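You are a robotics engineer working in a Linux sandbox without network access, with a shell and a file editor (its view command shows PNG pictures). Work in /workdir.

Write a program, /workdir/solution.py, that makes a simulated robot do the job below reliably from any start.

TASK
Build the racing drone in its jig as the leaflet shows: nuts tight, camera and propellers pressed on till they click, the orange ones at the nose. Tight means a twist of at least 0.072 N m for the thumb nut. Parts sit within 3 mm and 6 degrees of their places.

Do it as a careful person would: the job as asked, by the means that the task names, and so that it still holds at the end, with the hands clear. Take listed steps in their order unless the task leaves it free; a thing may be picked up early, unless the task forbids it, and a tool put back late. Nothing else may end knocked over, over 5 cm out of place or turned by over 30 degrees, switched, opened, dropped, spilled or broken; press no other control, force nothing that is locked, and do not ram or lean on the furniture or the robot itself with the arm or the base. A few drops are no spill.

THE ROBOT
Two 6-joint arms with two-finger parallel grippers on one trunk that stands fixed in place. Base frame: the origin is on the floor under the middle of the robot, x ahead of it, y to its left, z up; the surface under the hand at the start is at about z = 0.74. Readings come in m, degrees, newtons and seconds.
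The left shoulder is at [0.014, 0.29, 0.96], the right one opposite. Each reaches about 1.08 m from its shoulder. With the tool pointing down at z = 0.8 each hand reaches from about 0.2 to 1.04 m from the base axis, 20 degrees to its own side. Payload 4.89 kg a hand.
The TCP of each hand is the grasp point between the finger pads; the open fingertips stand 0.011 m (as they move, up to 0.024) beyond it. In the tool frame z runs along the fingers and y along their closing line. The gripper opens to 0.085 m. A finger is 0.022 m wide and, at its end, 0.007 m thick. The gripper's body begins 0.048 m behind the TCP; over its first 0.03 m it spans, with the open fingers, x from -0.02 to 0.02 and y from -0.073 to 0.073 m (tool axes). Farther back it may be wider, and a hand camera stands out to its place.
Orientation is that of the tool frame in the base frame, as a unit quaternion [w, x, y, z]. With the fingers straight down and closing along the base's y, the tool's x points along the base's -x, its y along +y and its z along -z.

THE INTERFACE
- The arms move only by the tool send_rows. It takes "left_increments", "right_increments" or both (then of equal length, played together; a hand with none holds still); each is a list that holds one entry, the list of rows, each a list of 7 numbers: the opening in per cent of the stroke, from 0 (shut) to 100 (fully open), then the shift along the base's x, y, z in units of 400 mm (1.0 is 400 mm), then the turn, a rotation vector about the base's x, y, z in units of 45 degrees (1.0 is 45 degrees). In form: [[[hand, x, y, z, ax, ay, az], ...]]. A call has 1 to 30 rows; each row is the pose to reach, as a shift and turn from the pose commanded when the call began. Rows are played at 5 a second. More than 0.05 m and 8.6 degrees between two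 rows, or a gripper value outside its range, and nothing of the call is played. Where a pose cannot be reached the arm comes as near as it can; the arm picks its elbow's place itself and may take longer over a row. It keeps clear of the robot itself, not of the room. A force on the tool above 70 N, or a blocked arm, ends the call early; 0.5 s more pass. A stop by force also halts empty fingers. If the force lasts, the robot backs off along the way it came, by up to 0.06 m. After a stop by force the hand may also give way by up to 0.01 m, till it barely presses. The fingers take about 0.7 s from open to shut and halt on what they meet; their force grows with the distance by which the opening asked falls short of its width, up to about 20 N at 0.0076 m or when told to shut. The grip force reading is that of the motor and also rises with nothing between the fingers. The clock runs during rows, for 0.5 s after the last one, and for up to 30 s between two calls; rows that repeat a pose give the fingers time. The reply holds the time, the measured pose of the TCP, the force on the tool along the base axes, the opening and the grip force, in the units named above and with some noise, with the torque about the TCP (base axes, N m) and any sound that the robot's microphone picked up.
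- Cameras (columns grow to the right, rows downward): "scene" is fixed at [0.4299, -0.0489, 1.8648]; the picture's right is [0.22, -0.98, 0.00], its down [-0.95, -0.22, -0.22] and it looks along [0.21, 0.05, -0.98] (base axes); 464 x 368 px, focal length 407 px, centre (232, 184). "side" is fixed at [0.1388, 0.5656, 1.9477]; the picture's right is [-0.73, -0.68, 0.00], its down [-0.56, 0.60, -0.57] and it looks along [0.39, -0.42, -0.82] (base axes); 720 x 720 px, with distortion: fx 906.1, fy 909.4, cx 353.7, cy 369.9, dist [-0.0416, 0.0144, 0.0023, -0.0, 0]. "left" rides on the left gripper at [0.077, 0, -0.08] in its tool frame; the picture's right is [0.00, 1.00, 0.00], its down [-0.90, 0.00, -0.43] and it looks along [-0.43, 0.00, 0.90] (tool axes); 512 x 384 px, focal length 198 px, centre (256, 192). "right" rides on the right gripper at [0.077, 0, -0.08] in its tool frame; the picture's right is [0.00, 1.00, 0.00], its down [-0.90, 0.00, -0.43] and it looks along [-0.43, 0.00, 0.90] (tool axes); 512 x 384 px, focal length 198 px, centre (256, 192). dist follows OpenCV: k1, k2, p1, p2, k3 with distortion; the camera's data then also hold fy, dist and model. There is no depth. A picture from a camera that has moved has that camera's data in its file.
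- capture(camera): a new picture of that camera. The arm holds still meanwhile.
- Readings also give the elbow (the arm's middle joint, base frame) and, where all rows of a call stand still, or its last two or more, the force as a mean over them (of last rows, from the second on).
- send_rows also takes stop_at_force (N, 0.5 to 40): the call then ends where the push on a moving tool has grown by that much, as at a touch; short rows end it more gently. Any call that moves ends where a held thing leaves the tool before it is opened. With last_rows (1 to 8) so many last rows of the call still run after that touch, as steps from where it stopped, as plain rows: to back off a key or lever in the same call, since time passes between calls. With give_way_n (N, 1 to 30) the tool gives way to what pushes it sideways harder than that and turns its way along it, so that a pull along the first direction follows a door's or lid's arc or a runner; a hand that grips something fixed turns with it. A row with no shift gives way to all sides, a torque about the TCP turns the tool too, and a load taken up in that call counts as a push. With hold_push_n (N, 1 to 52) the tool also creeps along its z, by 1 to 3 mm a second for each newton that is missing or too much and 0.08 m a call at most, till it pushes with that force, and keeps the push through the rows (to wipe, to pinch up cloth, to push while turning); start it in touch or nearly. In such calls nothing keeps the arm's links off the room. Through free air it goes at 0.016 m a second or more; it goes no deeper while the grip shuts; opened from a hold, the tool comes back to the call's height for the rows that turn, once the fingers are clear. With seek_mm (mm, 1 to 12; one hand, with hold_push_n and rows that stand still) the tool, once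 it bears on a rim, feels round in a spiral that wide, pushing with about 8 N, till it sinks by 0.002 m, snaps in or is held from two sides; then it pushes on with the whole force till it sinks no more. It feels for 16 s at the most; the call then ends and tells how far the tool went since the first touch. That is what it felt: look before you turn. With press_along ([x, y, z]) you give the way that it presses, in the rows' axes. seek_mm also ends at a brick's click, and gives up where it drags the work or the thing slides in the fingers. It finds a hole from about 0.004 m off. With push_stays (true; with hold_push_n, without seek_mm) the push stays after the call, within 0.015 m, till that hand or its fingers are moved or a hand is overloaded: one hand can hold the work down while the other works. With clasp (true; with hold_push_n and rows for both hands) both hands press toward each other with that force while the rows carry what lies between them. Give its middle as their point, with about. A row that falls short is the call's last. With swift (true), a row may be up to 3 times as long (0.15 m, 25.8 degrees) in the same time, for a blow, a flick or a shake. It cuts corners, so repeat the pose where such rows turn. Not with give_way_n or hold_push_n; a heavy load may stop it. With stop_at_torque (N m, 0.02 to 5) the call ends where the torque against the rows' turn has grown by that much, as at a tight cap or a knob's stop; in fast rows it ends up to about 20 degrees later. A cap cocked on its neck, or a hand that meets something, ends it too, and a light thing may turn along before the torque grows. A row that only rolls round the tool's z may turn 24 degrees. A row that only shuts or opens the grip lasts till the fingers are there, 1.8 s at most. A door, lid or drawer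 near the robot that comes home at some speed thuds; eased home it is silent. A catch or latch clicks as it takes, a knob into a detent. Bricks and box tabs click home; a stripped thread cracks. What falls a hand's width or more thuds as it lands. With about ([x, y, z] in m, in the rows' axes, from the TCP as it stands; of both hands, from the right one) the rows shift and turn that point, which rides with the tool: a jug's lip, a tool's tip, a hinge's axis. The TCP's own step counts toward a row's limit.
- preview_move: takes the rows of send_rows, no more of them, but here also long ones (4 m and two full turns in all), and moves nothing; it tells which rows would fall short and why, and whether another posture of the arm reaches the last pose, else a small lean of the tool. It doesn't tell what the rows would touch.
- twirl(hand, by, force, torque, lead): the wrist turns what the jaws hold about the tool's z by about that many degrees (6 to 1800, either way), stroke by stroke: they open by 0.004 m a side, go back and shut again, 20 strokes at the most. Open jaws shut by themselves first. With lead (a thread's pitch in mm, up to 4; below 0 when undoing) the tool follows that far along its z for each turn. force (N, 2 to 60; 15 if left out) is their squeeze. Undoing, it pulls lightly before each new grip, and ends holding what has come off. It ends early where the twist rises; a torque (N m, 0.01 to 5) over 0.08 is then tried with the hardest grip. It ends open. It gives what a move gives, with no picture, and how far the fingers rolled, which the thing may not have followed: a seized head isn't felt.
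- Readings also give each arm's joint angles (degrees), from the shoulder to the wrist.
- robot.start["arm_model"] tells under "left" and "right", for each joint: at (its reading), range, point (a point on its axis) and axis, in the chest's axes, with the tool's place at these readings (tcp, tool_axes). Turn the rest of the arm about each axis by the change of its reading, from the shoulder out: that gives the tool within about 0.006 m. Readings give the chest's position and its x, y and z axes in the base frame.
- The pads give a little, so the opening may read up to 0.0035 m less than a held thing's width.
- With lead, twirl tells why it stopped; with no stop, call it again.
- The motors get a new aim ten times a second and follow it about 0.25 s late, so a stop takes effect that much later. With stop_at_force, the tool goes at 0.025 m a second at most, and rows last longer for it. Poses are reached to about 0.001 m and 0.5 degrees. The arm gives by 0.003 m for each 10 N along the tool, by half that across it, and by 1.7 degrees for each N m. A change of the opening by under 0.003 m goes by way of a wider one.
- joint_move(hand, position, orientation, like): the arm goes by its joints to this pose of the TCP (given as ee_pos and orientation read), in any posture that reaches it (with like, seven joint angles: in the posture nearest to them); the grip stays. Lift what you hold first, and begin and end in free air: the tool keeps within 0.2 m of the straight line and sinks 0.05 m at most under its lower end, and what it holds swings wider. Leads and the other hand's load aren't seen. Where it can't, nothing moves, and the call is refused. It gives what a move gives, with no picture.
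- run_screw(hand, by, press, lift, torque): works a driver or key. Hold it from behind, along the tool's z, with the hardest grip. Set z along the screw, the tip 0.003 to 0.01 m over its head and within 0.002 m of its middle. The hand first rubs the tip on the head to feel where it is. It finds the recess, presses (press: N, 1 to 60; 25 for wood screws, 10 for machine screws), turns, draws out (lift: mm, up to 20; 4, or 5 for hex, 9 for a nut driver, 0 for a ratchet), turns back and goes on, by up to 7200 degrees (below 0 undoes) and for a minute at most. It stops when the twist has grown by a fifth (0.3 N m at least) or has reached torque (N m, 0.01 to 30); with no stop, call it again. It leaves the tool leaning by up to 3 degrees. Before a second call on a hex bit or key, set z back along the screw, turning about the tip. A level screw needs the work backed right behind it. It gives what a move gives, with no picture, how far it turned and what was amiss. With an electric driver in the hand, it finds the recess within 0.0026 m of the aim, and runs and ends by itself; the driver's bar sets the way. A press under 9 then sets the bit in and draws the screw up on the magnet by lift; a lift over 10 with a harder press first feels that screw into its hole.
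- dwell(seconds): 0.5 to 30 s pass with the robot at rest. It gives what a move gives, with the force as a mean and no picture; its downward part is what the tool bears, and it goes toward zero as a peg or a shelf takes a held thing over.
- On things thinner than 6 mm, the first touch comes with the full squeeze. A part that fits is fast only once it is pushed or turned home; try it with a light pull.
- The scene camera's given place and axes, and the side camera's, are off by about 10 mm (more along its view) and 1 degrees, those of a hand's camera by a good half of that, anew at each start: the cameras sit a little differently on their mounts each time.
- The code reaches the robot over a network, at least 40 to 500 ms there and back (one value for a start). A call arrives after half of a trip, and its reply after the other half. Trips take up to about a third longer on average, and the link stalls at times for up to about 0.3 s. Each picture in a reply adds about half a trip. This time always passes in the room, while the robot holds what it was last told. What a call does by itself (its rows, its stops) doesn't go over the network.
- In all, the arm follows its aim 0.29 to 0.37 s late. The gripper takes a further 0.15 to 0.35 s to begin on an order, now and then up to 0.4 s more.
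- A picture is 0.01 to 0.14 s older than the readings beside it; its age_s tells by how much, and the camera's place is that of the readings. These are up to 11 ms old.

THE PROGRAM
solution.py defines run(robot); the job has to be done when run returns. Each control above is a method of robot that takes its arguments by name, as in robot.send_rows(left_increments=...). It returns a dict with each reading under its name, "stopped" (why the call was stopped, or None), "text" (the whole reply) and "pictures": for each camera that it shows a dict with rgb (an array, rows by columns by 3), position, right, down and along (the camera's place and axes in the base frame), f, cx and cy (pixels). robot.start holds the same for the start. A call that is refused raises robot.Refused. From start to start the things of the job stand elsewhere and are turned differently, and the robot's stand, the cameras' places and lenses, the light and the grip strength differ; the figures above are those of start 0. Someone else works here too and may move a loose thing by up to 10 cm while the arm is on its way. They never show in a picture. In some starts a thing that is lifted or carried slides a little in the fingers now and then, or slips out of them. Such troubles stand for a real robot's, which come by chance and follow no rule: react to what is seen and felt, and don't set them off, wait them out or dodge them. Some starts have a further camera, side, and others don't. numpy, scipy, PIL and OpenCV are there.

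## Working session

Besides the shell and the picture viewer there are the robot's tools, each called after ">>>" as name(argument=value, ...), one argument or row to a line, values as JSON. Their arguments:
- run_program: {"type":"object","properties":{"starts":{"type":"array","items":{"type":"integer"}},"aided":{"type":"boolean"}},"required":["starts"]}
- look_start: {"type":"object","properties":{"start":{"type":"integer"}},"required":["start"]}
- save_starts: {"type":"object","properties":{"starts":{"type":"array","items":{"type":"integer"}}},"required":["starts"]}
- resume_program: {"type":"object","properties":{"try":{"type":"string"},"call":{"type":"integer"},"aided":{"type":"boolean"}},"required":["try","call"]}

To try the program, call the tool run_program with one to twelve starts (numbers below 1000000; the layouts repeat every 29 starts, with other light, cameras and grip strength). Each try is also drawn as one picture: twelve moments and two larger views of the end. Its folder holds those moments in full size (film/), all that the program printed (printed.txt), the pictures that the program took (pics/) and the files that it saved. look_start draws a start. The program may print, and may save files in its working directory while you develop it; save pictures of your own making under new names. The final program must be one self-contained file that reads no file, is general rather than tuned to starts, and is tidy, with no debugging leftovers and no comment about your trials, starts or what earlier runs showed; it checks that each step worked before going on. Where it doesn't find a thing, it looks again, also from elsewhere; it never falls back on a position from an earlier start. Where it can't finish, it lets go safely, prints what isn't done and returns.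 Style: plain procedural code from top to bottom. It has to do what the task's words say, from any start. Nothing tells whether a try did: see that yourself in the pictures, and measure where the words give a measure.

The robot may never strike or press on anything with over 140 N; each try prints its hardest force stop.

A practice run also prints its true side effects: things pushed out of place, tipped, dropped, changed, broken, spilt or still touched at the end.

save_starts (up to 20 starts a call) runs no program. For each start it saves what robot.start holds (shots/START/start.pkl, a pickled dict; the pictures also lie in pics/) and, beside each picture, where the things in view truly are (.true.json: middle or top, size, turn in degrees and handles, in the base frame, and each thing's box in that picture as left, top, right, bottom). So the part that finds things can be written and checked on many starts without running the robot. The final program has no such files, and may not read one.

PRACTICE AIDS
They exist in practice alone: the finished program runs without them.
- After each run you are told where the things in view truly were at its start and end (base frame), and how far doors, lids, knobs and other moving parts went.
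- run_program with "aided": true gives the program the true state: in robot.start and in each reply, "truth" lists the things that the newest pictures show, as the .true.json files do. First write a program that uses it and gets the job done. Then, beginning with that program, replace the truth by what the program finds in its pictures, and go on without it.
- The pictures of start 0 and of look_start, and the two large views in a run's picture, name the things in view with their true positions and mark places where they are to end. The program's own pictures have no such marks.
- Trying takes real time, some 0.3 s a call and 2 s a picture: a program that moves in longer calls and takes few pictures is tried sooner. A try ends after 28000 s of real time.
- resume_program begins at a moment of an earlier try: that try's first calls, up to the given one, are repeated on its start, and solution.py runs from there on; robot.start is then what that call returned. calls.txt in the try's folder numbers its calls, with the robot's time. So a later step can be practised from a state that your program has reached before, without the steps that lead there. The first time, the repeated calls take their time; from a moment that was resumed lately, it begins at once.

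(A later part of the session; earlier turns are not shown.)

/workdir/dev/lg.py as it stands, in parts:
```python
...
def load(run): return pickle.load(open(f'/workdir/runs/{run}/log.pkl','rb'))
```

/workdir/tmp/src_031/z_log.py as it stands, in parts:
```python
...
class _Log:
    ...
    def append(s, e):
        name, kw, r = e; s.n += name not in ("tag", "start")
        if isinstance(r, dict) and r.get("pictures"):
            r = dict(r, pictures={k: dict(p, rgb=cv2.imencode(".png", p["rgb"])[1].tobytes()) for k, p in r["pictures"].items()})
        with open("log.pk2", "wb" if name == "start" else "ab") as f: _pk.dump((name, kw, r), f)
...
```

>>> run_program(
  starts=[242,244,246,247,248,249,250,251,252,253,254,255],
  aided=false,
)

```text
start 242: the program ran to its end; ended at 1537 s after 732 calls; force stops 0; side effects: none; picture: runs/037_start242/film.png
truly, at the start (base frame, m): motor arm middle [0.652, 0.413, 0.757], turned -71.0 degrees; motor arm middle [0.8, 0.371, 0.757], turned -102.0 degrees; motor arm middle [0.778, -0.002, 0.757], turned 71.0 degrees; motor arm middle [0.538, 0.345, 0.757], turned -68.0 degrees; speed controller middle [0.437, 0.135, 0.744], turned -147.0 degrees; flight controller middle [0.532, 0.23, 0.744], turned 76.0 degrees; standoff middle [0.532, -0.207, 0.755], turned 158.0 degrees; standoff middle [0.53, -0.167, 0.755], turned -168.0 degrees; standoff middle [0.594, 0.086, 0.763], turned -150.0 degrees; standoff middle [0.703, -0.377, 0.755], turned -160.0 degrees; top plate middle [0.581, -0.43, 0.745], turned -160.0 degrees; push-on propeller middle [0.473, -0.313, 0.748], turned 68.0 degrees; push-on propeller middle [0.652, -0.198, 0.748], turned -96.0 degrees; push-on propeller middle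 [0.478, -0.076, 0.748], turned -89.0 degrees; push-on propeller middle [0.698, -0.234, 0.748], turned -84.0 degrees; thumb nut middle [0.609, -0.322, 0.745], turned -108.0 degrees
truly, at the end (base frame, m): motor arm middle [0.563, 0.075, 0.782], turned 135.0 degrees; motor arm middle [0.562, -0.034, 0.782], turned -135.0 degrees; motor arm middle [0.671, 0.074, 0.782], turned 45.0 degrees; motor arm middle [0.671, -0.034, 0.782], turned -44.0 degrees; speed controller middle [0.627, 0.02, 0.776], turned -90.0 degrees; flight controller middle [0.617, 0.02, 0.785], turned -90.0 degrees; standoff middle [0.651, -0.014, 0.786], turned 164.0 degrees; standoff middle [0.582, -0.014, 0.786], turned -161.0 degrees; standoff middle [0.651, 0.054, 0.786], turned -158.0 degrees; standoff middle [0.583, 0.054, 0.786], turned -157.0 degrees; top plate middle [0.617, 0.02, 0.806], turned -90.0 degrees; push-on propeller middle [0.528, -0.068, 0.799], turned 46.0 degrees; push-on propeller middle [0.705, 0.108, 0.799], turned -135.0 degrees; push-on propeller middle [0.529, 0.108, 0.799], turned -45.0 degrees; push-on propeller middle [0.706, -0.067, 0.799], turned -45.0 degrees; thumb nut middle [0.651, 0.054, 0.809], turned -132.0 degrees
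The drone is built.

start 244: the program ran to its end; ended at 1226 s after 637 calls; force stops 0; side effects: none; picture: runs/037_start244/film.png
truly, at the start (base frame, m): motor arm middle [0.394, 0.281, 0.757], turned -137.0 degrees; motor arm middle [0.562, 0.172, 0.757], turned -69.0 degrees; motor arm middle [0.866, 0.288, 0.757], turned 92.0 degrees; motor arm middle [0.38, 0.062, 0.757], turned 84.0 degrees; speed controller middle [0.7, 0.183, 0.744], turned -133.0 degrees; flight controller middle [0.67, 0.315, 0.744], turned 39.0 degrees; standoff middle [0.699, -0.01, 0.763], turned 84.0 degrees; standoff middle [0.592, 0.041, 0.763], turned -92.0 degrees; standoff middle [0.861, -0.472, 0.755], turned 112.0 degrees; standoff middle [0.604, -0.148, 0.755], turned 3.0 degrees; top plate middle [0.479, -0.181, 0.745], turned -4.0 degrees; push-on propeller middle [0.339, -0.213, 0.748], turned -138.0 degrees; push-on propeller middle [0.647, -0.246, 0.748], turned -82.0 degrees; push-on propeller middle [0.601, -0.25, 0.748], turned -92.0 degrees; push-on propeller middle [0.703, -0.238, 0.748], turned -102.0 degrees; thumb nut middle [0.598, -0.364, 0.745], turned 20.0 degrees
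truly, at the end (base frame, m): motor arm middle [0.563, -0.084, 0.782], turned -135.0 degrees; motor arm middle [0.672, -0.083, 0.782], turned -44.0 degrees; motor arm middle [0.562, 0.024, 0.782], turned 136.0 degrees; motor arm middle [0.671, 0.025, 0.782], turned 45.0 degrees; speed controller middle [0.627, -0.03, 0.776], turned -89.0 degrees; flight controller middle [0.617, -0.03, 0.785], turned -89.0 degrees; standoff middle [0.651, 0.004, 0.786], turned 82.0 degrees; standoff middle [0.583, 0.004, 0.786], turned -91.0 degrees; standoff middle [0.651, -0.063, 0.786], turned 109.0 degrees; standoff middle [0.583, -0.064, 0.786], turned -2.0 degrees; top plate middle [0.617, -0.029, 0.806], turned -90.0 degrees; push-on propeller middle [0.529, -0.118, 0.799], turned -135.0 degrees; push-on propeller middle [0.706, -0.117, 0.799], turned -46.0 degrees; push-on propeller middle [0.528, 0.057, 0.799], turned -45.0 degrees; push-on propeller middle [0.705, 0.059, 0.799], turned -135.0 degrees; thumb nut middle [0.651, 0.004, 0.809], turned 1.0 degrees
The drone is built.

start 246: the program ran to its end; ended at 1403 s after 620 calls; force stops 0; side effects: none; picture: runs/037_start246/film.png
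truly, at the start (base frame, m): motor arm middle [0.652, 0.242, 0.757], turned -27.0 degrees; motor arm middle [0.371, 0.129, 0.757], turned -13.0 degrees; motor arm middle [0.74, 0.426, 0.757], turned -177.0 degrees; motor arm middle [0.796, 0.177, 0.757], turned 88.0 degrees; speed controller middle [0.878, 0.388, 0.744], turned 139.0 degrees; flight controller middle [0.533, 0.342, 0.744], turned -107.0 degrees; standoff middle [0.533, -0.281, 0.755], turned -175.0 degrees; standoff middle [0.707, -0.063, 0.763], turned 28.0 degrees; standoff middle [0.602, -0.308, 0.755], turned -82.0 degrees; standoff middle [0.71, -0.11, 0.755], turned -160.0 degrees; top plate middle [0.482, -0.155, 0.745], turned 162.0 degrees; push-on propeller middle [0.603, -0.178, 0.748], turned -83.0 degrees; push-on propeller middle [0.704, -0.23, 0.748], turned -85.0 degrees; push-on propeller middle [0.653, -0.172, 0.748], turned -99.0 degrees; push-on propeller middle [0.752, -0.225, 0.748], turned -95.0 degrees; thumb nut middle [0.864, -0.234, 0.745], turned -97.0 degrees
truly, at the end (base frame, m): motor arm middle [0.613, 0.075, 0.782], turned 135.0 degrees; motor arm middle [0.721, -0.033, 0.782], turned -45.0 degrees; motor arm middle [0.613, -0.034, 0.782], turned -135.0 degrees; motor arm middle [0.722, 0.075, 0.782], turned 44.0 degrees; speed controller middle [0.677, 0.021, 0.776], turned -89.0 degrees; flight controller middle [0.667, 0.021, 0.785], turned -89.0 degrees; standoff middle [0.701, -0.013, 0.786], turned -168.0 degrees; standoff middle [0.701, 0.055, 0.786], turned 21.0 degrees; standoff middle [0.633, 0.055, 0.786], turned -83.0 degrees; standoff middle [0.633, -0.013, 0.786], turned -159.0 degrees; top plate middle [0.667, 0.021, 0.806], turned 90.0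 degrees; push-on propeller middle [0.579, 0.109, 0.799], turned -45.0 degrees; push-on propeller middle [0.755, -0.067, 0.799], turned -45.0 degrees; push-on propeller middle [0.579, -0.068, 0.799], turned -135.0 degrees; push-on propeller middle [0.756, 0.108, 0.799], turned -135.0 degrees; thumb nut middle [0.633, -0.013, 0.809], turned -130.0 degrees
The drone is built.

start 247: the program ran to its end; ended at 1242 s after 629 calls; force stops 0; side effects: none; picture: runs/037_start247/film.png
truly, at the start (base frame, m): motor arm middle [0.553, 0.21, 0.757], turned -49.0 degrees; motor arm middle [0.434, 0.375, 0.757], turned -38.0 degrees; motor arm middle [0.825, 0.048, 0.757], turned -73.0 degrees; motor arm middle [0.774, 0.245, 0.757], turned 84.0 degrees; speed controller middle [0.688, 0.322, 0.744], turned 0.0 degrees; flight controller middle [0.558, 0.328, 0.744], turned -131.0 degrees; standoff middle [0.738, -0.064, 0.763], turned 172.0 degrees; standoff middle [0.623, -0.356, 0.758], turned 75.0 degrees; standoff middle [0.751, -0.311, 0.755], turned -126.0 degrees; standoff middle [0.781, -0.206, 0.755], turned -32.0 degrees; top plate middle [0.659, -0.34, 0.745], turned -84.0 degrees; push-on propeller middle [0.522, -0.327, 0.748], turned 79.0 degrees; push-on propeller middle [0.684, -0.193, 0.748], turned -90.0 degrees; push-on propeller middle [0.544, -0.099, 0.748], turned -63.0 degrees; push-on propeller middle [0.739, -0.174, 0.748], turned -88.0 degrees; thumb nut middle [0.738, -0.298, 0.745], turned -86.0 degrees
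truly, at the end (base frame, m): motor arm middle [0.613, 0.075, 0.782], turned 135.0 degrees; motor arm middle [0.721, -0.034, 0.782], turned -45.0 degrees; motor arm middle [0.613, -0.035, 0.782], turned -134.0 degrees; motor arm middle [0.721, 0.075, 0.782], turned 45.0 degrees; speed controller middle [0.677, 0.02, 0.776], turned -90.0 degrees; flight controller middle [0.667, 0.02, 0.785], turned -90.0 degrees; standoff middle [0.7, 0.054, 0.786], turned 170.0 degrees; standoff middle [0.633, 0.054, 0.786], turned 72.0 degrees; standoff middle [0.7, -0.014, 0.786], turned -125.0 degrees; standoff middle [0.632, -0.014, 0.786], turned -34.0 degrees; top plate middle [0.667, 0.021, 0.806], turned -90.0 degrees; push-on propeller middle [0.579, -0.069, 0.799], turned 45.0 degrees; push-on propeller middle [0.755, 0.108, 0.799], turned -135.0 degrees; push-on propeller middle [0.579, 0.109, 0.799], turned -46.0 degrees; push-on propeller middle [0.755, -0.068, 0.799], turned -46.0 degrees; thumb nut middle [0.701, 0.055, 0.809], turned -117.0 degrees
The drone is built.

start 248: the program ran to its end; ended at 1305 s after 666 calls; force stops 0; side effects: none; picture: runs/037_start248/film.png
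truly, at the start (base frame, m): motor arm middle [0.614, 0.287, 0.757], turned 63.0 degrees; motor arm middle [0.79, 0.224, 0.757], turned 132.0 degrees; motor arm middle [0.485, 0.314, 0.757], turned -57.0 degrees; motor arm middle [0.91, 0.352, 0.757], turned -94.0 degrees; speed controller middle [0.706, 0.403, 0.744], turned 132.0 degrees; flight controller middle [0.608, 0.181, 0.744], turned 78.0 degrees; standoff middle [0.66, 0.16, 0.755], turned -29.0 degrees; standoff middle [0.47, -0.162, 0.755], turned -3.0 degrees; standoff middle [0.722, -0.365, 0.755], turned -54.0 degrees; standoff middle [0.507, 0.029, 0.755], turned 117.0 degrees; top plate middle [0.456, -0.249, 0.745], turned -16.0 degrees; push-on propeller middle [0.49, -0.069, 0.748], turned 72.0 degrees; push-on propeller middle [0.699, -0.213, 0.748], turned -94.0 degrees; push-on propeller middle [0.644, -0.17, 0.748], turned -103.0 degrees; push-on propeller middle [0.764, -0.229, 0.748], turned -89.0 degrees; thumb nut middle [0.797, -0.32, 0.745], turned -30.0 degrees
truly, at the end (base frame, m): motor arm middle [0.612, 0.074, 0.782], turned 135.0 degrees; motor arm middle [0.721, 0.075, 0.782], turned 46.0 degrees; motor arm middle [0.721, -0.034, 0.782], turned -44.0 degrees; motor arm middle [0.613, -0.034, 0.782], turned -134.0 degrees; speed controller middle [0.677, 0.02, 0.776], turned -90.0 degrees; flight controller middle [0.667, 0.02, 0.785], turned -90.0 degrees; standoff middle [0.633, 0.054, 0.786], turned -31.0 degrees; standoff middle [0.633, -0.014, 0.786], turned -7.0 degrees; standoff middle [0.701, -0.013, 0.786], turned -60.0 degrees; standoff middle [0.701, 0.054, 0.786], turned 121.0 degrees; top plate middle [0.667, 0.02, 0.806], turned -90.0 degrees; push-on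 propeller middle [0.579, -0.068, 0.799], turned 45.0 degrees; push-on propeller middle [0.754, 0.109, 0.799], turned -135.0 degrees; push-on propeller middle [0.578, 0.108, 0.799], turned -45.0 degrees; push-on propeller middle [0.756, -0.067, 0.799], turned -45.0 degrees; thumb nut middle [0.633, 0.054, 0.809], turned -44.0 degrees
The drone is built.

start 249: the program ran to its end; ended at 1417 s after 683 calls; force stops 0; side effects: none; picture: runs/037_start249/film.png
truly, at the start (base frame, m): motor arm middle [0.72, 0.275, 0.757], turned -171.0 degrees; motor arm middle [0.495, 0.111, 0.757], turned -101.0 degrees; motor arm middle [0.752, 0.362, 0.757], turned 166.0 degrees; motor arm middle [0.435, 0.255, 0.757], turned 112.0 degrees; speed controller middle [0.582, 0.355, 0.744], turned -75.0 degrees; flight controller middle [0.611, 0.162, 0.744], turned 115.0 degrees; standoff middle [0.844, -0.25, 0.755], turned -160.0 degrees; standoff middle [0.74, 0.153, 0.755], turned -84.0 degrees; standoff middle [0.917, -0.265, 0.755], turned -50.0 degrees; standoff middle [0.579, -0.37, 0.755], turned -86.0 degrees; top plate middle [0.488, -0.386, 0.745], turned -157.0 degrees; push-on propeller middle [0.426, -0.16, 0.748], turned -79.0 degrees; push-on propeller middle [0.645, -0.217, 0.748], turned -100.0 degrees; push-on propeller middle [0.555, -0.227, 0.748], turned -63.0 degrees; push-on propeller middle [0.71, -0.22, 0.748], turned -85.0 degrees; thumb nut middle [0.677, -0.312, 0.745], turned -63.0 degrees
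truly, at the end (base frame, m): motor arm middle [0.671, -0.034, 0.782], turned -45.0 degrees; motor arm middle [0.562, 0.075, 0.782], turned 135.0 degrees; motor arm middle [0.562, -0.035, 0.782], turned -135.0 degrees; motor arm middle [0.671, 0.075, 0.782], turned 45.0 degrees; speed controller middle [0.627, 0.02, 0.776], turned -89.0 degrees; flight controller middle [0.617, 0.02, 0.785], turned -89.0 degrees; standoff middle [0.583, -0.014, 0.786], turned -156.0 degrees; standoff middle [0.651, 0.054, 0.786], turned -83.0 degrees; standoff middle [0.65, -0.014, 0.786], turned -56.0 degrees; standoff middle [0.583, 0.054, 0.786], turned -82.0 degrees; top plate middle [0.616, 0.021, 0.806], turned -90.0 degrees; push-on propeller middle [0.528, -0.068, 0.799], turned -134.0 degrees; push-on propeller middle [0.704, 0.108, 0.799], turned -135.0 degrees; push-on propeller middle [0.529, 0.109, 0.799], turned -45.0 degrees; push-on propeller middle [0.704, -0.068, 0.799], turned -45.0 degrees; thumb nut middle [0.651, 0.054, 0.809], turned -105.0 degrees
The drone is built.

start 250: the program ran to its end; ended at 1637 s after 741 calls; force stops 0; side effects: none; picture: runs/037_start250/film.png
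truly, at the start (base frame, m): motor arm middle [0.527, 0.185, 0.757], turned 133.0 degrees; motor arm middle [0.657, 0.432, 0.757], turned 29.0 degrees; motor arm middle [0.767, 0.457, 0.757], turned -105.0 degrees; motor arm middle [0.8, 0.246, 0.757], turned -93.0 degrees; speed controller middle [0.489, 0.042, 0.744], turned 43.0 degrees; flight controller middle [0.515, 0.372, 0.744], turned -9.0 degrees; standoff middle [0.847, -0.318, 0.755], turned 59.0 degrees; standoff middle [0.836, -0.077, 0.755], turned -127.0 degrees; standoff middle [0.765, -0.47, 0.755], turned 66.0 degrees; standoff middle [0.707, -0.06, 0.763], turned -55.0 degrees; top plate middle [0.488, -0.404, 0.745], turned 148.0 degrees; push-on propeller middle [0.49, -0.121, 0.748], turned -107.0 degrees; push-on propeller middle [0.703, -0.208, 0.748], turned -90.0 degrees; push-on propeller middle [0.582, -0.215, 0.748], turned 52.0 degrees; push-on propeller middle [0.75, -0.172, 0.748], turned -86.0 degrees; thumb nut middle [0.656, -0.291, 0.745], turned -67.0 degrees
truly, at the end (base frame, m): motor arm middle [0.721, 0.074, 0.782], turned 45.0 degrees; motor arm middle [0.721, -0.035, 0.782], turned -45.0 degrees; motor arm middle [0.613, 0.075, 0.782], turned 135.0 degrees; motor arm middle [0.612, -0.035, 0.782], turned -135.0 degrees; speed controller middle [0.677, 0.019, 0.776], turned -90.0 degrees; flight controller middle [0.667, 0.019, 0.785], turned -90.0 degrees; standoff middle [0.633, 0.054, 0.786], turned 55.0 degrees; standoff middle [0.633, -0.015, 0.786], turned -131.0 degrees; standoff middle [0.701, -0.015, 0.786], turned 66.0 degrees; standoff middle [0.701, 0.053, 0.786], turned -52.0 degrees; top plate middle [0.666, 0.02, 0.806], turned 90.0 degrees;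 push-on propeller middle [0.579, 0.109, 0.799], turned -45.0 degrees; push-on propeller middle [0.755, 0.107, 0.799], turned -136.0 degrees; push-on propeller middle [0.579, -0.068, 0.799], turned 45.0 degrees; push-on propeller middle [0.754, -0.069, 0.799], turned -45.0 degrees; thumb nut middle [0.701, 0.053, 0.809], turned -93.0 degrees
The drone is built.

start 251: the program ran to its end; ended at 1596 s after 704 calls; force stops 0; side effects: none; picture: runs/037_start251/film.png
truly, at the start (base frame, m): motor arm middle [0.593, 0.169, 0.757], turned 10.0 degrees; motor arm middle [0.488, 0.271, 0.757], turned 30.0 degrees; motor arm middle [1.01, 0.3, 0.757], turned 173.0 degrees; motor arm middle [0.946, 0.466, 0.757], turned -88.0 degrees; speed controller middle [0.884, 0.356, 0.744], turned 16.0 degrees; flight controller middle [0.76, 0.196, 0.744], turned 43.0 degrees; standoff middle [0.869, -0.284, 0.765], turned -67.0 degrees; standoff middle [0.746, -0.466, 0.755], turned -124.0 degrees; standoff middle [0.733, -0.05, 0.763], turned 13.0 degrees; standoff middle [0.751, -0.305, 0.755], turned 14.0 degrees; top plate middle [0.707, -0.373, 0.745], turned 94.0 degrees; push-on propeller middle [0.577, -0.209, 0.748], turned 48.0 degrees; push-on propeller middle [0.75, -0.174, 0.748], turned -82.0 degrees; push-on propeller middle [0.688, -0.177, 0.748], turned -91.0 degrees; push-on propeller middle [0.797, -0.206, 0.748], turned -93.0 degrees; thumb nut middle [0.941, -0.273, 0.745], turned 152.0 degrees
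truly, at the end (base frame, m): motor arm middle [0.771, -0.033, 0.782], turned -45.0 degrees; motor arm middle [0.771, 0.075, 0.782], turned 45.0 degrees; motor arm middle [0.662, 0.075, 0.782], turned 136.0 degrees; motor arm middle [0.662, -0.033, 0.782], turned -135.0 degrees; speed controller middle [0.727, 0.02, 0.776], turned -90.0 degrees; flight controller middle [0.717, 0.02, 0.785], turned -90.0 degrees; standoff middle [0.682, -0.013, 0.786], turned -69.0 degrees; standoff middle [0.75, -0.013, 0.786], turned -113.0 degrees; standoff middle [0.751, 0.055, 0.786], turned 21.0 degrees; standoff middle [0.683, 0.055, 0.786], turned 23.0 degrees; top plate middle [0.717, 0.02, 0.806], turned 90.0 degrees; push-on propeller middle [0.629, -0.067, 0.799], turned 44.0 degrees; push-on propeller middle [0.805, -0.067, 0.799], turned -45.0 degrees; push-on propeller middle [0.627, 0.108, 0.799], turned -45.0 degrees; push-on propeller middle [0.805, 0.108, 0.799], turned -135.0 degrees; thumb nut middle [0.751, 0.055, 0.809], turned 124.0 degrees
The drone is built.

start 252: the program ran to its end; ended at 1311 s after 633 calls; force stops 0; side effects: none; picture: runs/037_start252/film.png
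truly, at the start (base frame, m): motor arm middle [0.452, 0.229, 0.757], turned -24.0 degrees; motor arm middle [0.491, 0.101, 0.757], turned -47.0 degrees; motor arm middle [0.822, 0.316, 0.757], turned 167.0 degrees; motor arm middle [0.811, 0.035, 0.757], turned 66.0 degrees; speed controller middle [0.696, 0.25, 0.744], turned 117.0 degrees; flight controller middle [0.454, 0.338, 0.744], turned 72.0 degrees; standoff middle [0.949, -0.397, 0.755], turned 3.0 degrees; standoff middle [0.687, 0.124, 0.763], turned 35.0 degrees; standoff middle [0.572, -0.422, 0.755], turned -53.0 degrees; standoff middle [0.731, -0.267, 0.755], turned 158.0 degrees; top plate middle [0.626, -0.334, 0.745], turned -88.0 degrees; push-on propeller middle [0.477, -0.121, 0.748], turned 51.0 degrees; push-on propeller middle [0.685, -0.186, 0.748], turned -86.0 degrees; push-on propeller middle [0.607, -0.186, 0.748], turned -116.0 degrees; push-on propeller middle [0.753, -0.173, 0.748], turned 78.0 degrees; thumb nut middle [0.762, -0.277, 0.745], turned 149.0 degrees
truly, at the end (base frame, m): motor arm middle [0.613, 0.075, 0.782], turned 136.0 degrees; motor arm middle [0.721, -0.034, 0.782], turned -45.0 degrees; motor arm middle [0.612, -0.033, 0.782], turned -136.0 degrees; motor arm middle [0.721, 0.075, 0.782], turned 46.0 degrees; speed controller middle [0.677, 0.02, 0.776], turned -90.0 degrees; flight controller middle [0.667, 0.02, 0.785], turned -90.0 degrees; standoff middle [0.633, -0.013, 0.786], turned -5.0 degrees; standoff middle [0.701, 0.055, 0.786], turned 23.0 degrees; standoff middle [0.701, -0.014, 0.786], turned -53.0 degrees; standoff middle [0.633, 0.055, 0.786], turned 160.0 degrees; top plate middle [0.667, 0.021, 0.806], turned -90.0 degrees;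 push-on propeller middle [0.578, -0.067, 0.799], turned 45.0 degrees; push-on propeller middle [0.754, 0.11, 0.799], turned -135.0 degrees; push-on propeller middle [0.578, 0.108, 0.799], turned -45.0 degrees; push-on propeller middle [0.756, -0.067, 0.799], turned 135.0 degrees; thumb nut middle [0.633, 0.054, 0.809], turned 159.0 degrees
The drone is built.

start 253: the program ran to its end; ended at 2353 s after 875 calls; force stops 0; side effects: none; picture: runs/037_start253/film.png
truly, at the start (base frame, m): motor arm middle [0.412, 0.0, 0.757], turned -38.0 degrees; motor arm middle [0.367, 0.177, 0.757], turned 104.0 degrees; motor arm middle [0.795, 0.438, 0.757], turned -105.0 degrees; motor arm middle [0.652, 0.315, 0.757], turned 77.0 degrees; speed controller middle [0.477, 0.194, 0.744], turned 16.0 degrees; flight controller middle [0.658, 0.181, 0.744], turned -125.0 degrees; standoff middle [0.476, -0.154, 0.755], turned 179.0 degrees; standoff middle [0.715, -0.006, 0.763], turned 20.0 degrees; standoff middle [0.665, -0.36, 0.755], turned -133.0 degrees; standoff middle [0.733, -0.198, 0.755], turned 165.0 degrees; top plate middle [0.887, -0.335, 0.745], turned 52.0 degrees; push-on propeller middle [0.444, -0.226, 0.748], turned -26.0 degrees; push-on propeller middle [0.653, -0.207, 0.748], turned -88.0 degrees; push-on propeller middle [0.537, -0.186, 0.748], turned -93.0 degrees; push-on propeller middle [0.691, -0.195, 0.748], turned -88.0 degrees; thumb nut middle [0.771, -0.345, 0.745], turned -78.0 degrees
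truly, at the end (base frame, m): motor arm middle [0.672, -0.034, 0.782], turned -45.0 degrees; motor arm middle [0.562, 0.075, 0.787], turned 135.0 degrees; motor arm middle [0.563, -0.037, 0.788], turned -134.0 degrees; motor arm middle [0.671, 0.075, 0.782], turned 46.0 degrees; speed controller middle [0.627, 0.02, 0.785], turned -90.0 degrees; flight controller middle [0.448, 0.059, 0.744], turned -90.0 degrees; standoff middle [0.476, -0.154, 0.755], turned 179.0 degrees; standoff middle [0.598, 0.019, 0.77], turned -19.0 degrees; standoff middle [0.665, -0.36, 0.755], turned -133.0 degrees; standoff middle [0.733, -0.198, 0.755], turned 165.0 degrees; top plate middle [0.887, -0.335, 0.745], turned 52.0 degrees; push-on propeller middle [0.444, -0.226, 0.748], turned -26.0 degrees; push-on propeller middle [0.653, -0.207, 0.748], turned -88.0 degrees; push-on propeller middle [0.537, -0.186, 0.748], turned -93.0 degrees; push-on propeller middle [0.691, -0.195, 0.748], turned -88.0 degrees; thumb nut middle [0.771, -0.345, 0.745], turned -78.0 degrees
Not done: 1 x flight controller not put on; 1 x camera not put on; 4 x standoff not put on; 1 x top plate not put on; 4 x nut not put on; 2 x teal propeller not put on; 2 x orange propeller not put on

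start 254: the program ran to its end; ended at 1084 s after 531 calls; force stops 0; side effects: none; picture: runs/037_start254/film.png
truly, at the start (base frame, m): motor arm middle [0.619, 0.384, 0.757], turned -33.0 degrees; motor arm middle [0.801, 0.462, 0.757], turned -177.0 degrees; motor arm middle [0.616, 0.254, 0.757], turned 64.0 degrees; motor arm middle [0.895, 0.365, 0.757], turned -130.0 degrees; speed controller middle [0.473, 0.049, 0.744], turned -4.0 degrees; flight controller middle [0.818, 0.189, 0.744], turned -168.0 degrees; standoff middle [0.659, -0.38, 0.755], turned -96.0 degrees; standoff middle [0.825, -0.425, 0.755], turned 86.0 degrees; standoff middle [0.847, -0.019, 0.755], turned -93.0 degrees; standoff middle [0.844, -0.072, 0.755], turned 26.0 degrees; top plate middle [0.463, -0.291, 0.745], turned 52.0 degrees; push-on propeller middle [0.576, -0.219, 0.748], turned 91.0 degrees; push-on propeller middle [0.691, -0.213, 0.748], turned -83.0 degrees; push-on propeller middle [0.648, -0.198, 0.748], turned -89.0 degrees; push-on propeller middle [0.75, -0.177, 0.748], turned -100.0 degrees; thumb nut middle [0.613, -0.241, 0.745], turned 123.0 degrees
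truly, at the end (base frame, m): motor arm middle [0.722, -0.034, 0.782], turned -45.0 degrees; motor arm middle [0.613, 0.074, 0.782], turned 135.0 degrees; motor arm middle [0.721, 0.074, 0.782], turned 46.0 degrees; motor arm middle [0.613, -0.035, 0.782], turned -134.0 degrees; speed controller middle [0.677, 0.019, 0.776], turned -91.0 degrees; flight controller middle [0.667, 0.019, 0.785], turned -91.0 degrees; standoff middle [0.701, 0.053, 0.786], turned -90.0 degrees; standoff middle [0.701, -0.014, 0.786], turned 83.0 degrees; standoff middle [0.634, 0.054, 0.786], turned -99.0 degrees; standoff middle [0.633, -0.014, 0.786], turned 29.0 degrees; top plate middle [0.667, 0.02, 0.806], turned 90.0 degrees; push-on propeller middle [0.579, 0.107, 0.799], turned 135.0 degrees; push-on propeller middle [0.756, -0.068, 0.799], turned -45.0 degrees; push-on propeller middle [0.579, -0.069, 0.799], turned -135.0 degrees; push-on propeller middle [0.754, 0.108, 0.799], turned -135.0 degrees; thumb nut middle [0.701, 0.053, 0.809], turned 101.0 degrees
The drone is built.

start 255: the program ran to its end; ended at 1610 s after 744 calls; force stops 0; side effects: none; picture: runs/037_start255/film.png
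truly, at the start (base frame, m): motor arm middle [0.557, 0.153, 0.757], turned 24.0 degrees; motor arm middle [0.602, 0.269, 0.757], turned -9.0 degrees; motor arm middle [0.882, 0.367, 0.757], turned 163.0 degrees; motor arm middle [0.906, 0.215, 0.757], turned -75.0 degrees; speed controller middle [0.617, 0.353, 0.744], turned 65.0 degrees; flight controller middle [0.745, 0.176, 0.744], turned -109.0 degrees; standoff middle [0.69, -0.391, 0.755], turned 70.0 degrees; standoff middle [0.826, -0.323, 0.746], turned -85.0 degrees; standoff middle [0.611, -0.361, 0.755], turned -97.0 degrees; standoff middle [0.806, -0.051, 0.763], turned 122.0 degrees; top plate middle [0.763, -0.327, 0.745], turned -87.0 degrees; push-on propeller middle [0.652, -0.18, 0.748], turned -79.0 degrees; push-on propeller middle [0.791, -0.193, 0.748], turned -88.0 degrees; push-on propeller middle [0.716, -0.188, 0.748], turned -76.0 degrees; push-on propeller middle [0.852, -0.185, 0.748], turned 85.0 degrees; thumb nut middle [0.867, -0.308, 0.745], turned 77.0 degrees
truly, at the end (base frame, m): motor arm middle [0.822, 0.075, 0.782], turned 44.0 degrees; motor arm middle [0.821, -0.034, 0.782], turned -45.0 degrees; motor arm middle [0.712, 0.076, 0.782], turned 134.0 degrees; motor arm middle [0.712, -0.033, 0.782], turned -135.0 degrees; speed controller middle [0.777, 0.021, 0.776], turned -90.0 degrees; flight controller middle [0.767, 0.021, 0.785], turned -90.0 degrees; standoff middle [0.732, -0.013, 0.786], turned 65.0 degrees; standoff middle [0.8, -0.013, 0.786], turned -24.0 degrees; standoff middle [0.732, 0.055, 0.786], turned -113.0 degrees; standoff middle [0.801, 0.055, 0.786], turned 125.0 degrees; top plate middle [0.766, 0.021, 0.806], turned -90.0 degrees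; push-on propeller middle [0.679, 0.11, 0.799], turned -45.0 degrees; push-on propeller middle [0.854, -0.068, 0.799], turned -45.0 degrees; push-on propeller middle [0.678, -0.067, 0.799], turned -135.0 degrees; push-on propeller middle [0.856, 0.108, 0.799], turned 45.0 degrees; thumb nut middle [0.801, 0.055, 0.809], turned 20.0 degrees
The drone is built.
```

```bash
cd /workdir && md5sum solution.py && python - <<'E'
import glob,json,os
for d in sorted(glob.glob('runs/037_start*')):
    fs=sorted(glob.glob(d+'/pics/*.json'))
    seq=[]
    for f in fs:
        if 'true' in f: continue
        b=os.path.basename(f)
        if 'left' in b or 'right' in b:
            j=json.load(open(f)); seq.append((b,j['position']))
    hunts=[]
    for i,(b,p) in enumerate(seq[:-1]):
        if abs(p[2]-1.015)<0.004 and abs(seq[i+1][1][2]-0.957)<0.004: hunts.append((b,[round(x,2) for x in p]))
    print(d,len(seq),hunts)
    print('   ',open(d+'/printed.txt').read()[-300:].strip())
E
ls runs/037_start253 runs/037_start253/film
```

```text
ac99505cc83b3f3010a7be9f268e53ee  solution.py
runs/037_start242 165 [('118_left.json', [0.65, 0.03, 1.01])]
    The drone is built.
runs/037_start244 150 []
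    The drone is built.
runs/037_start246 145 []
    The drone is built.
runs/037_start247 150 []
    The drone is built.
runs/037_start248 142 [('005_left.json', [0.57, 0.02, 1.01])]
    The drone is built.
runs/037_start249 150 []
    The drone is built.
runs/037_start250 158 []
    The drone is built.
runs/037_start251 160 []
    The drone is built.
runs/037_start252 146 []
    The drone is built.
runs/037_start253 182 [('075_right.json', [0.41, 0.02, 1.02]), ('206_left.json', [0.69, 0.23, 1.01]), ('299_left.json', [0.5, 0.21, 1.02]), ('457_left.json', [0.45, 0.11, 1.01])]
    Not done: 1 x flight controller not put on; 1 x camera not put on; 4 x standoff not put on; 1 x top plate not put on; 4 x nut not put on; 2 x teal propeller not put on; 2 x orange propeller not put on
runs/037_start254 137 []
    The drone is built.
runs/037_start255 161 []
    The drone is built.
runs/037_start253:
calls.txt
film
film.png
pics
printed.txt
solution.py

runs/037_start253/film:
00_0s.png
01_54s.png
02_95s.png
03_187s.png
04_363s.png
05_515s.png
06_830s.png
07_1094s.png
08_1349s.png
09_1678s.png
10_1972s.png
11_2353s.png
```

View /workdir/runs/037_start253/film.png

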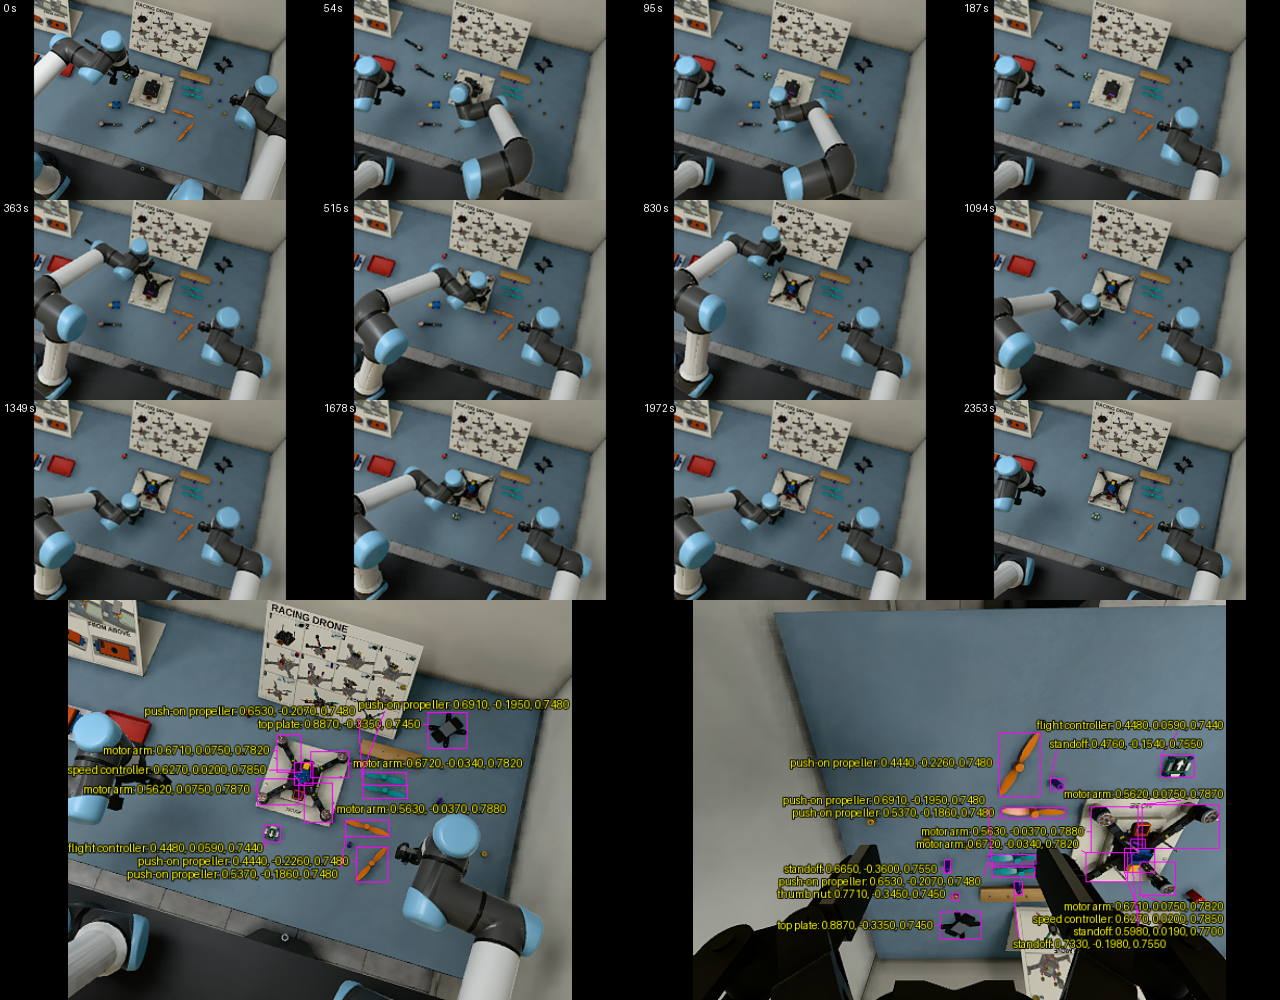

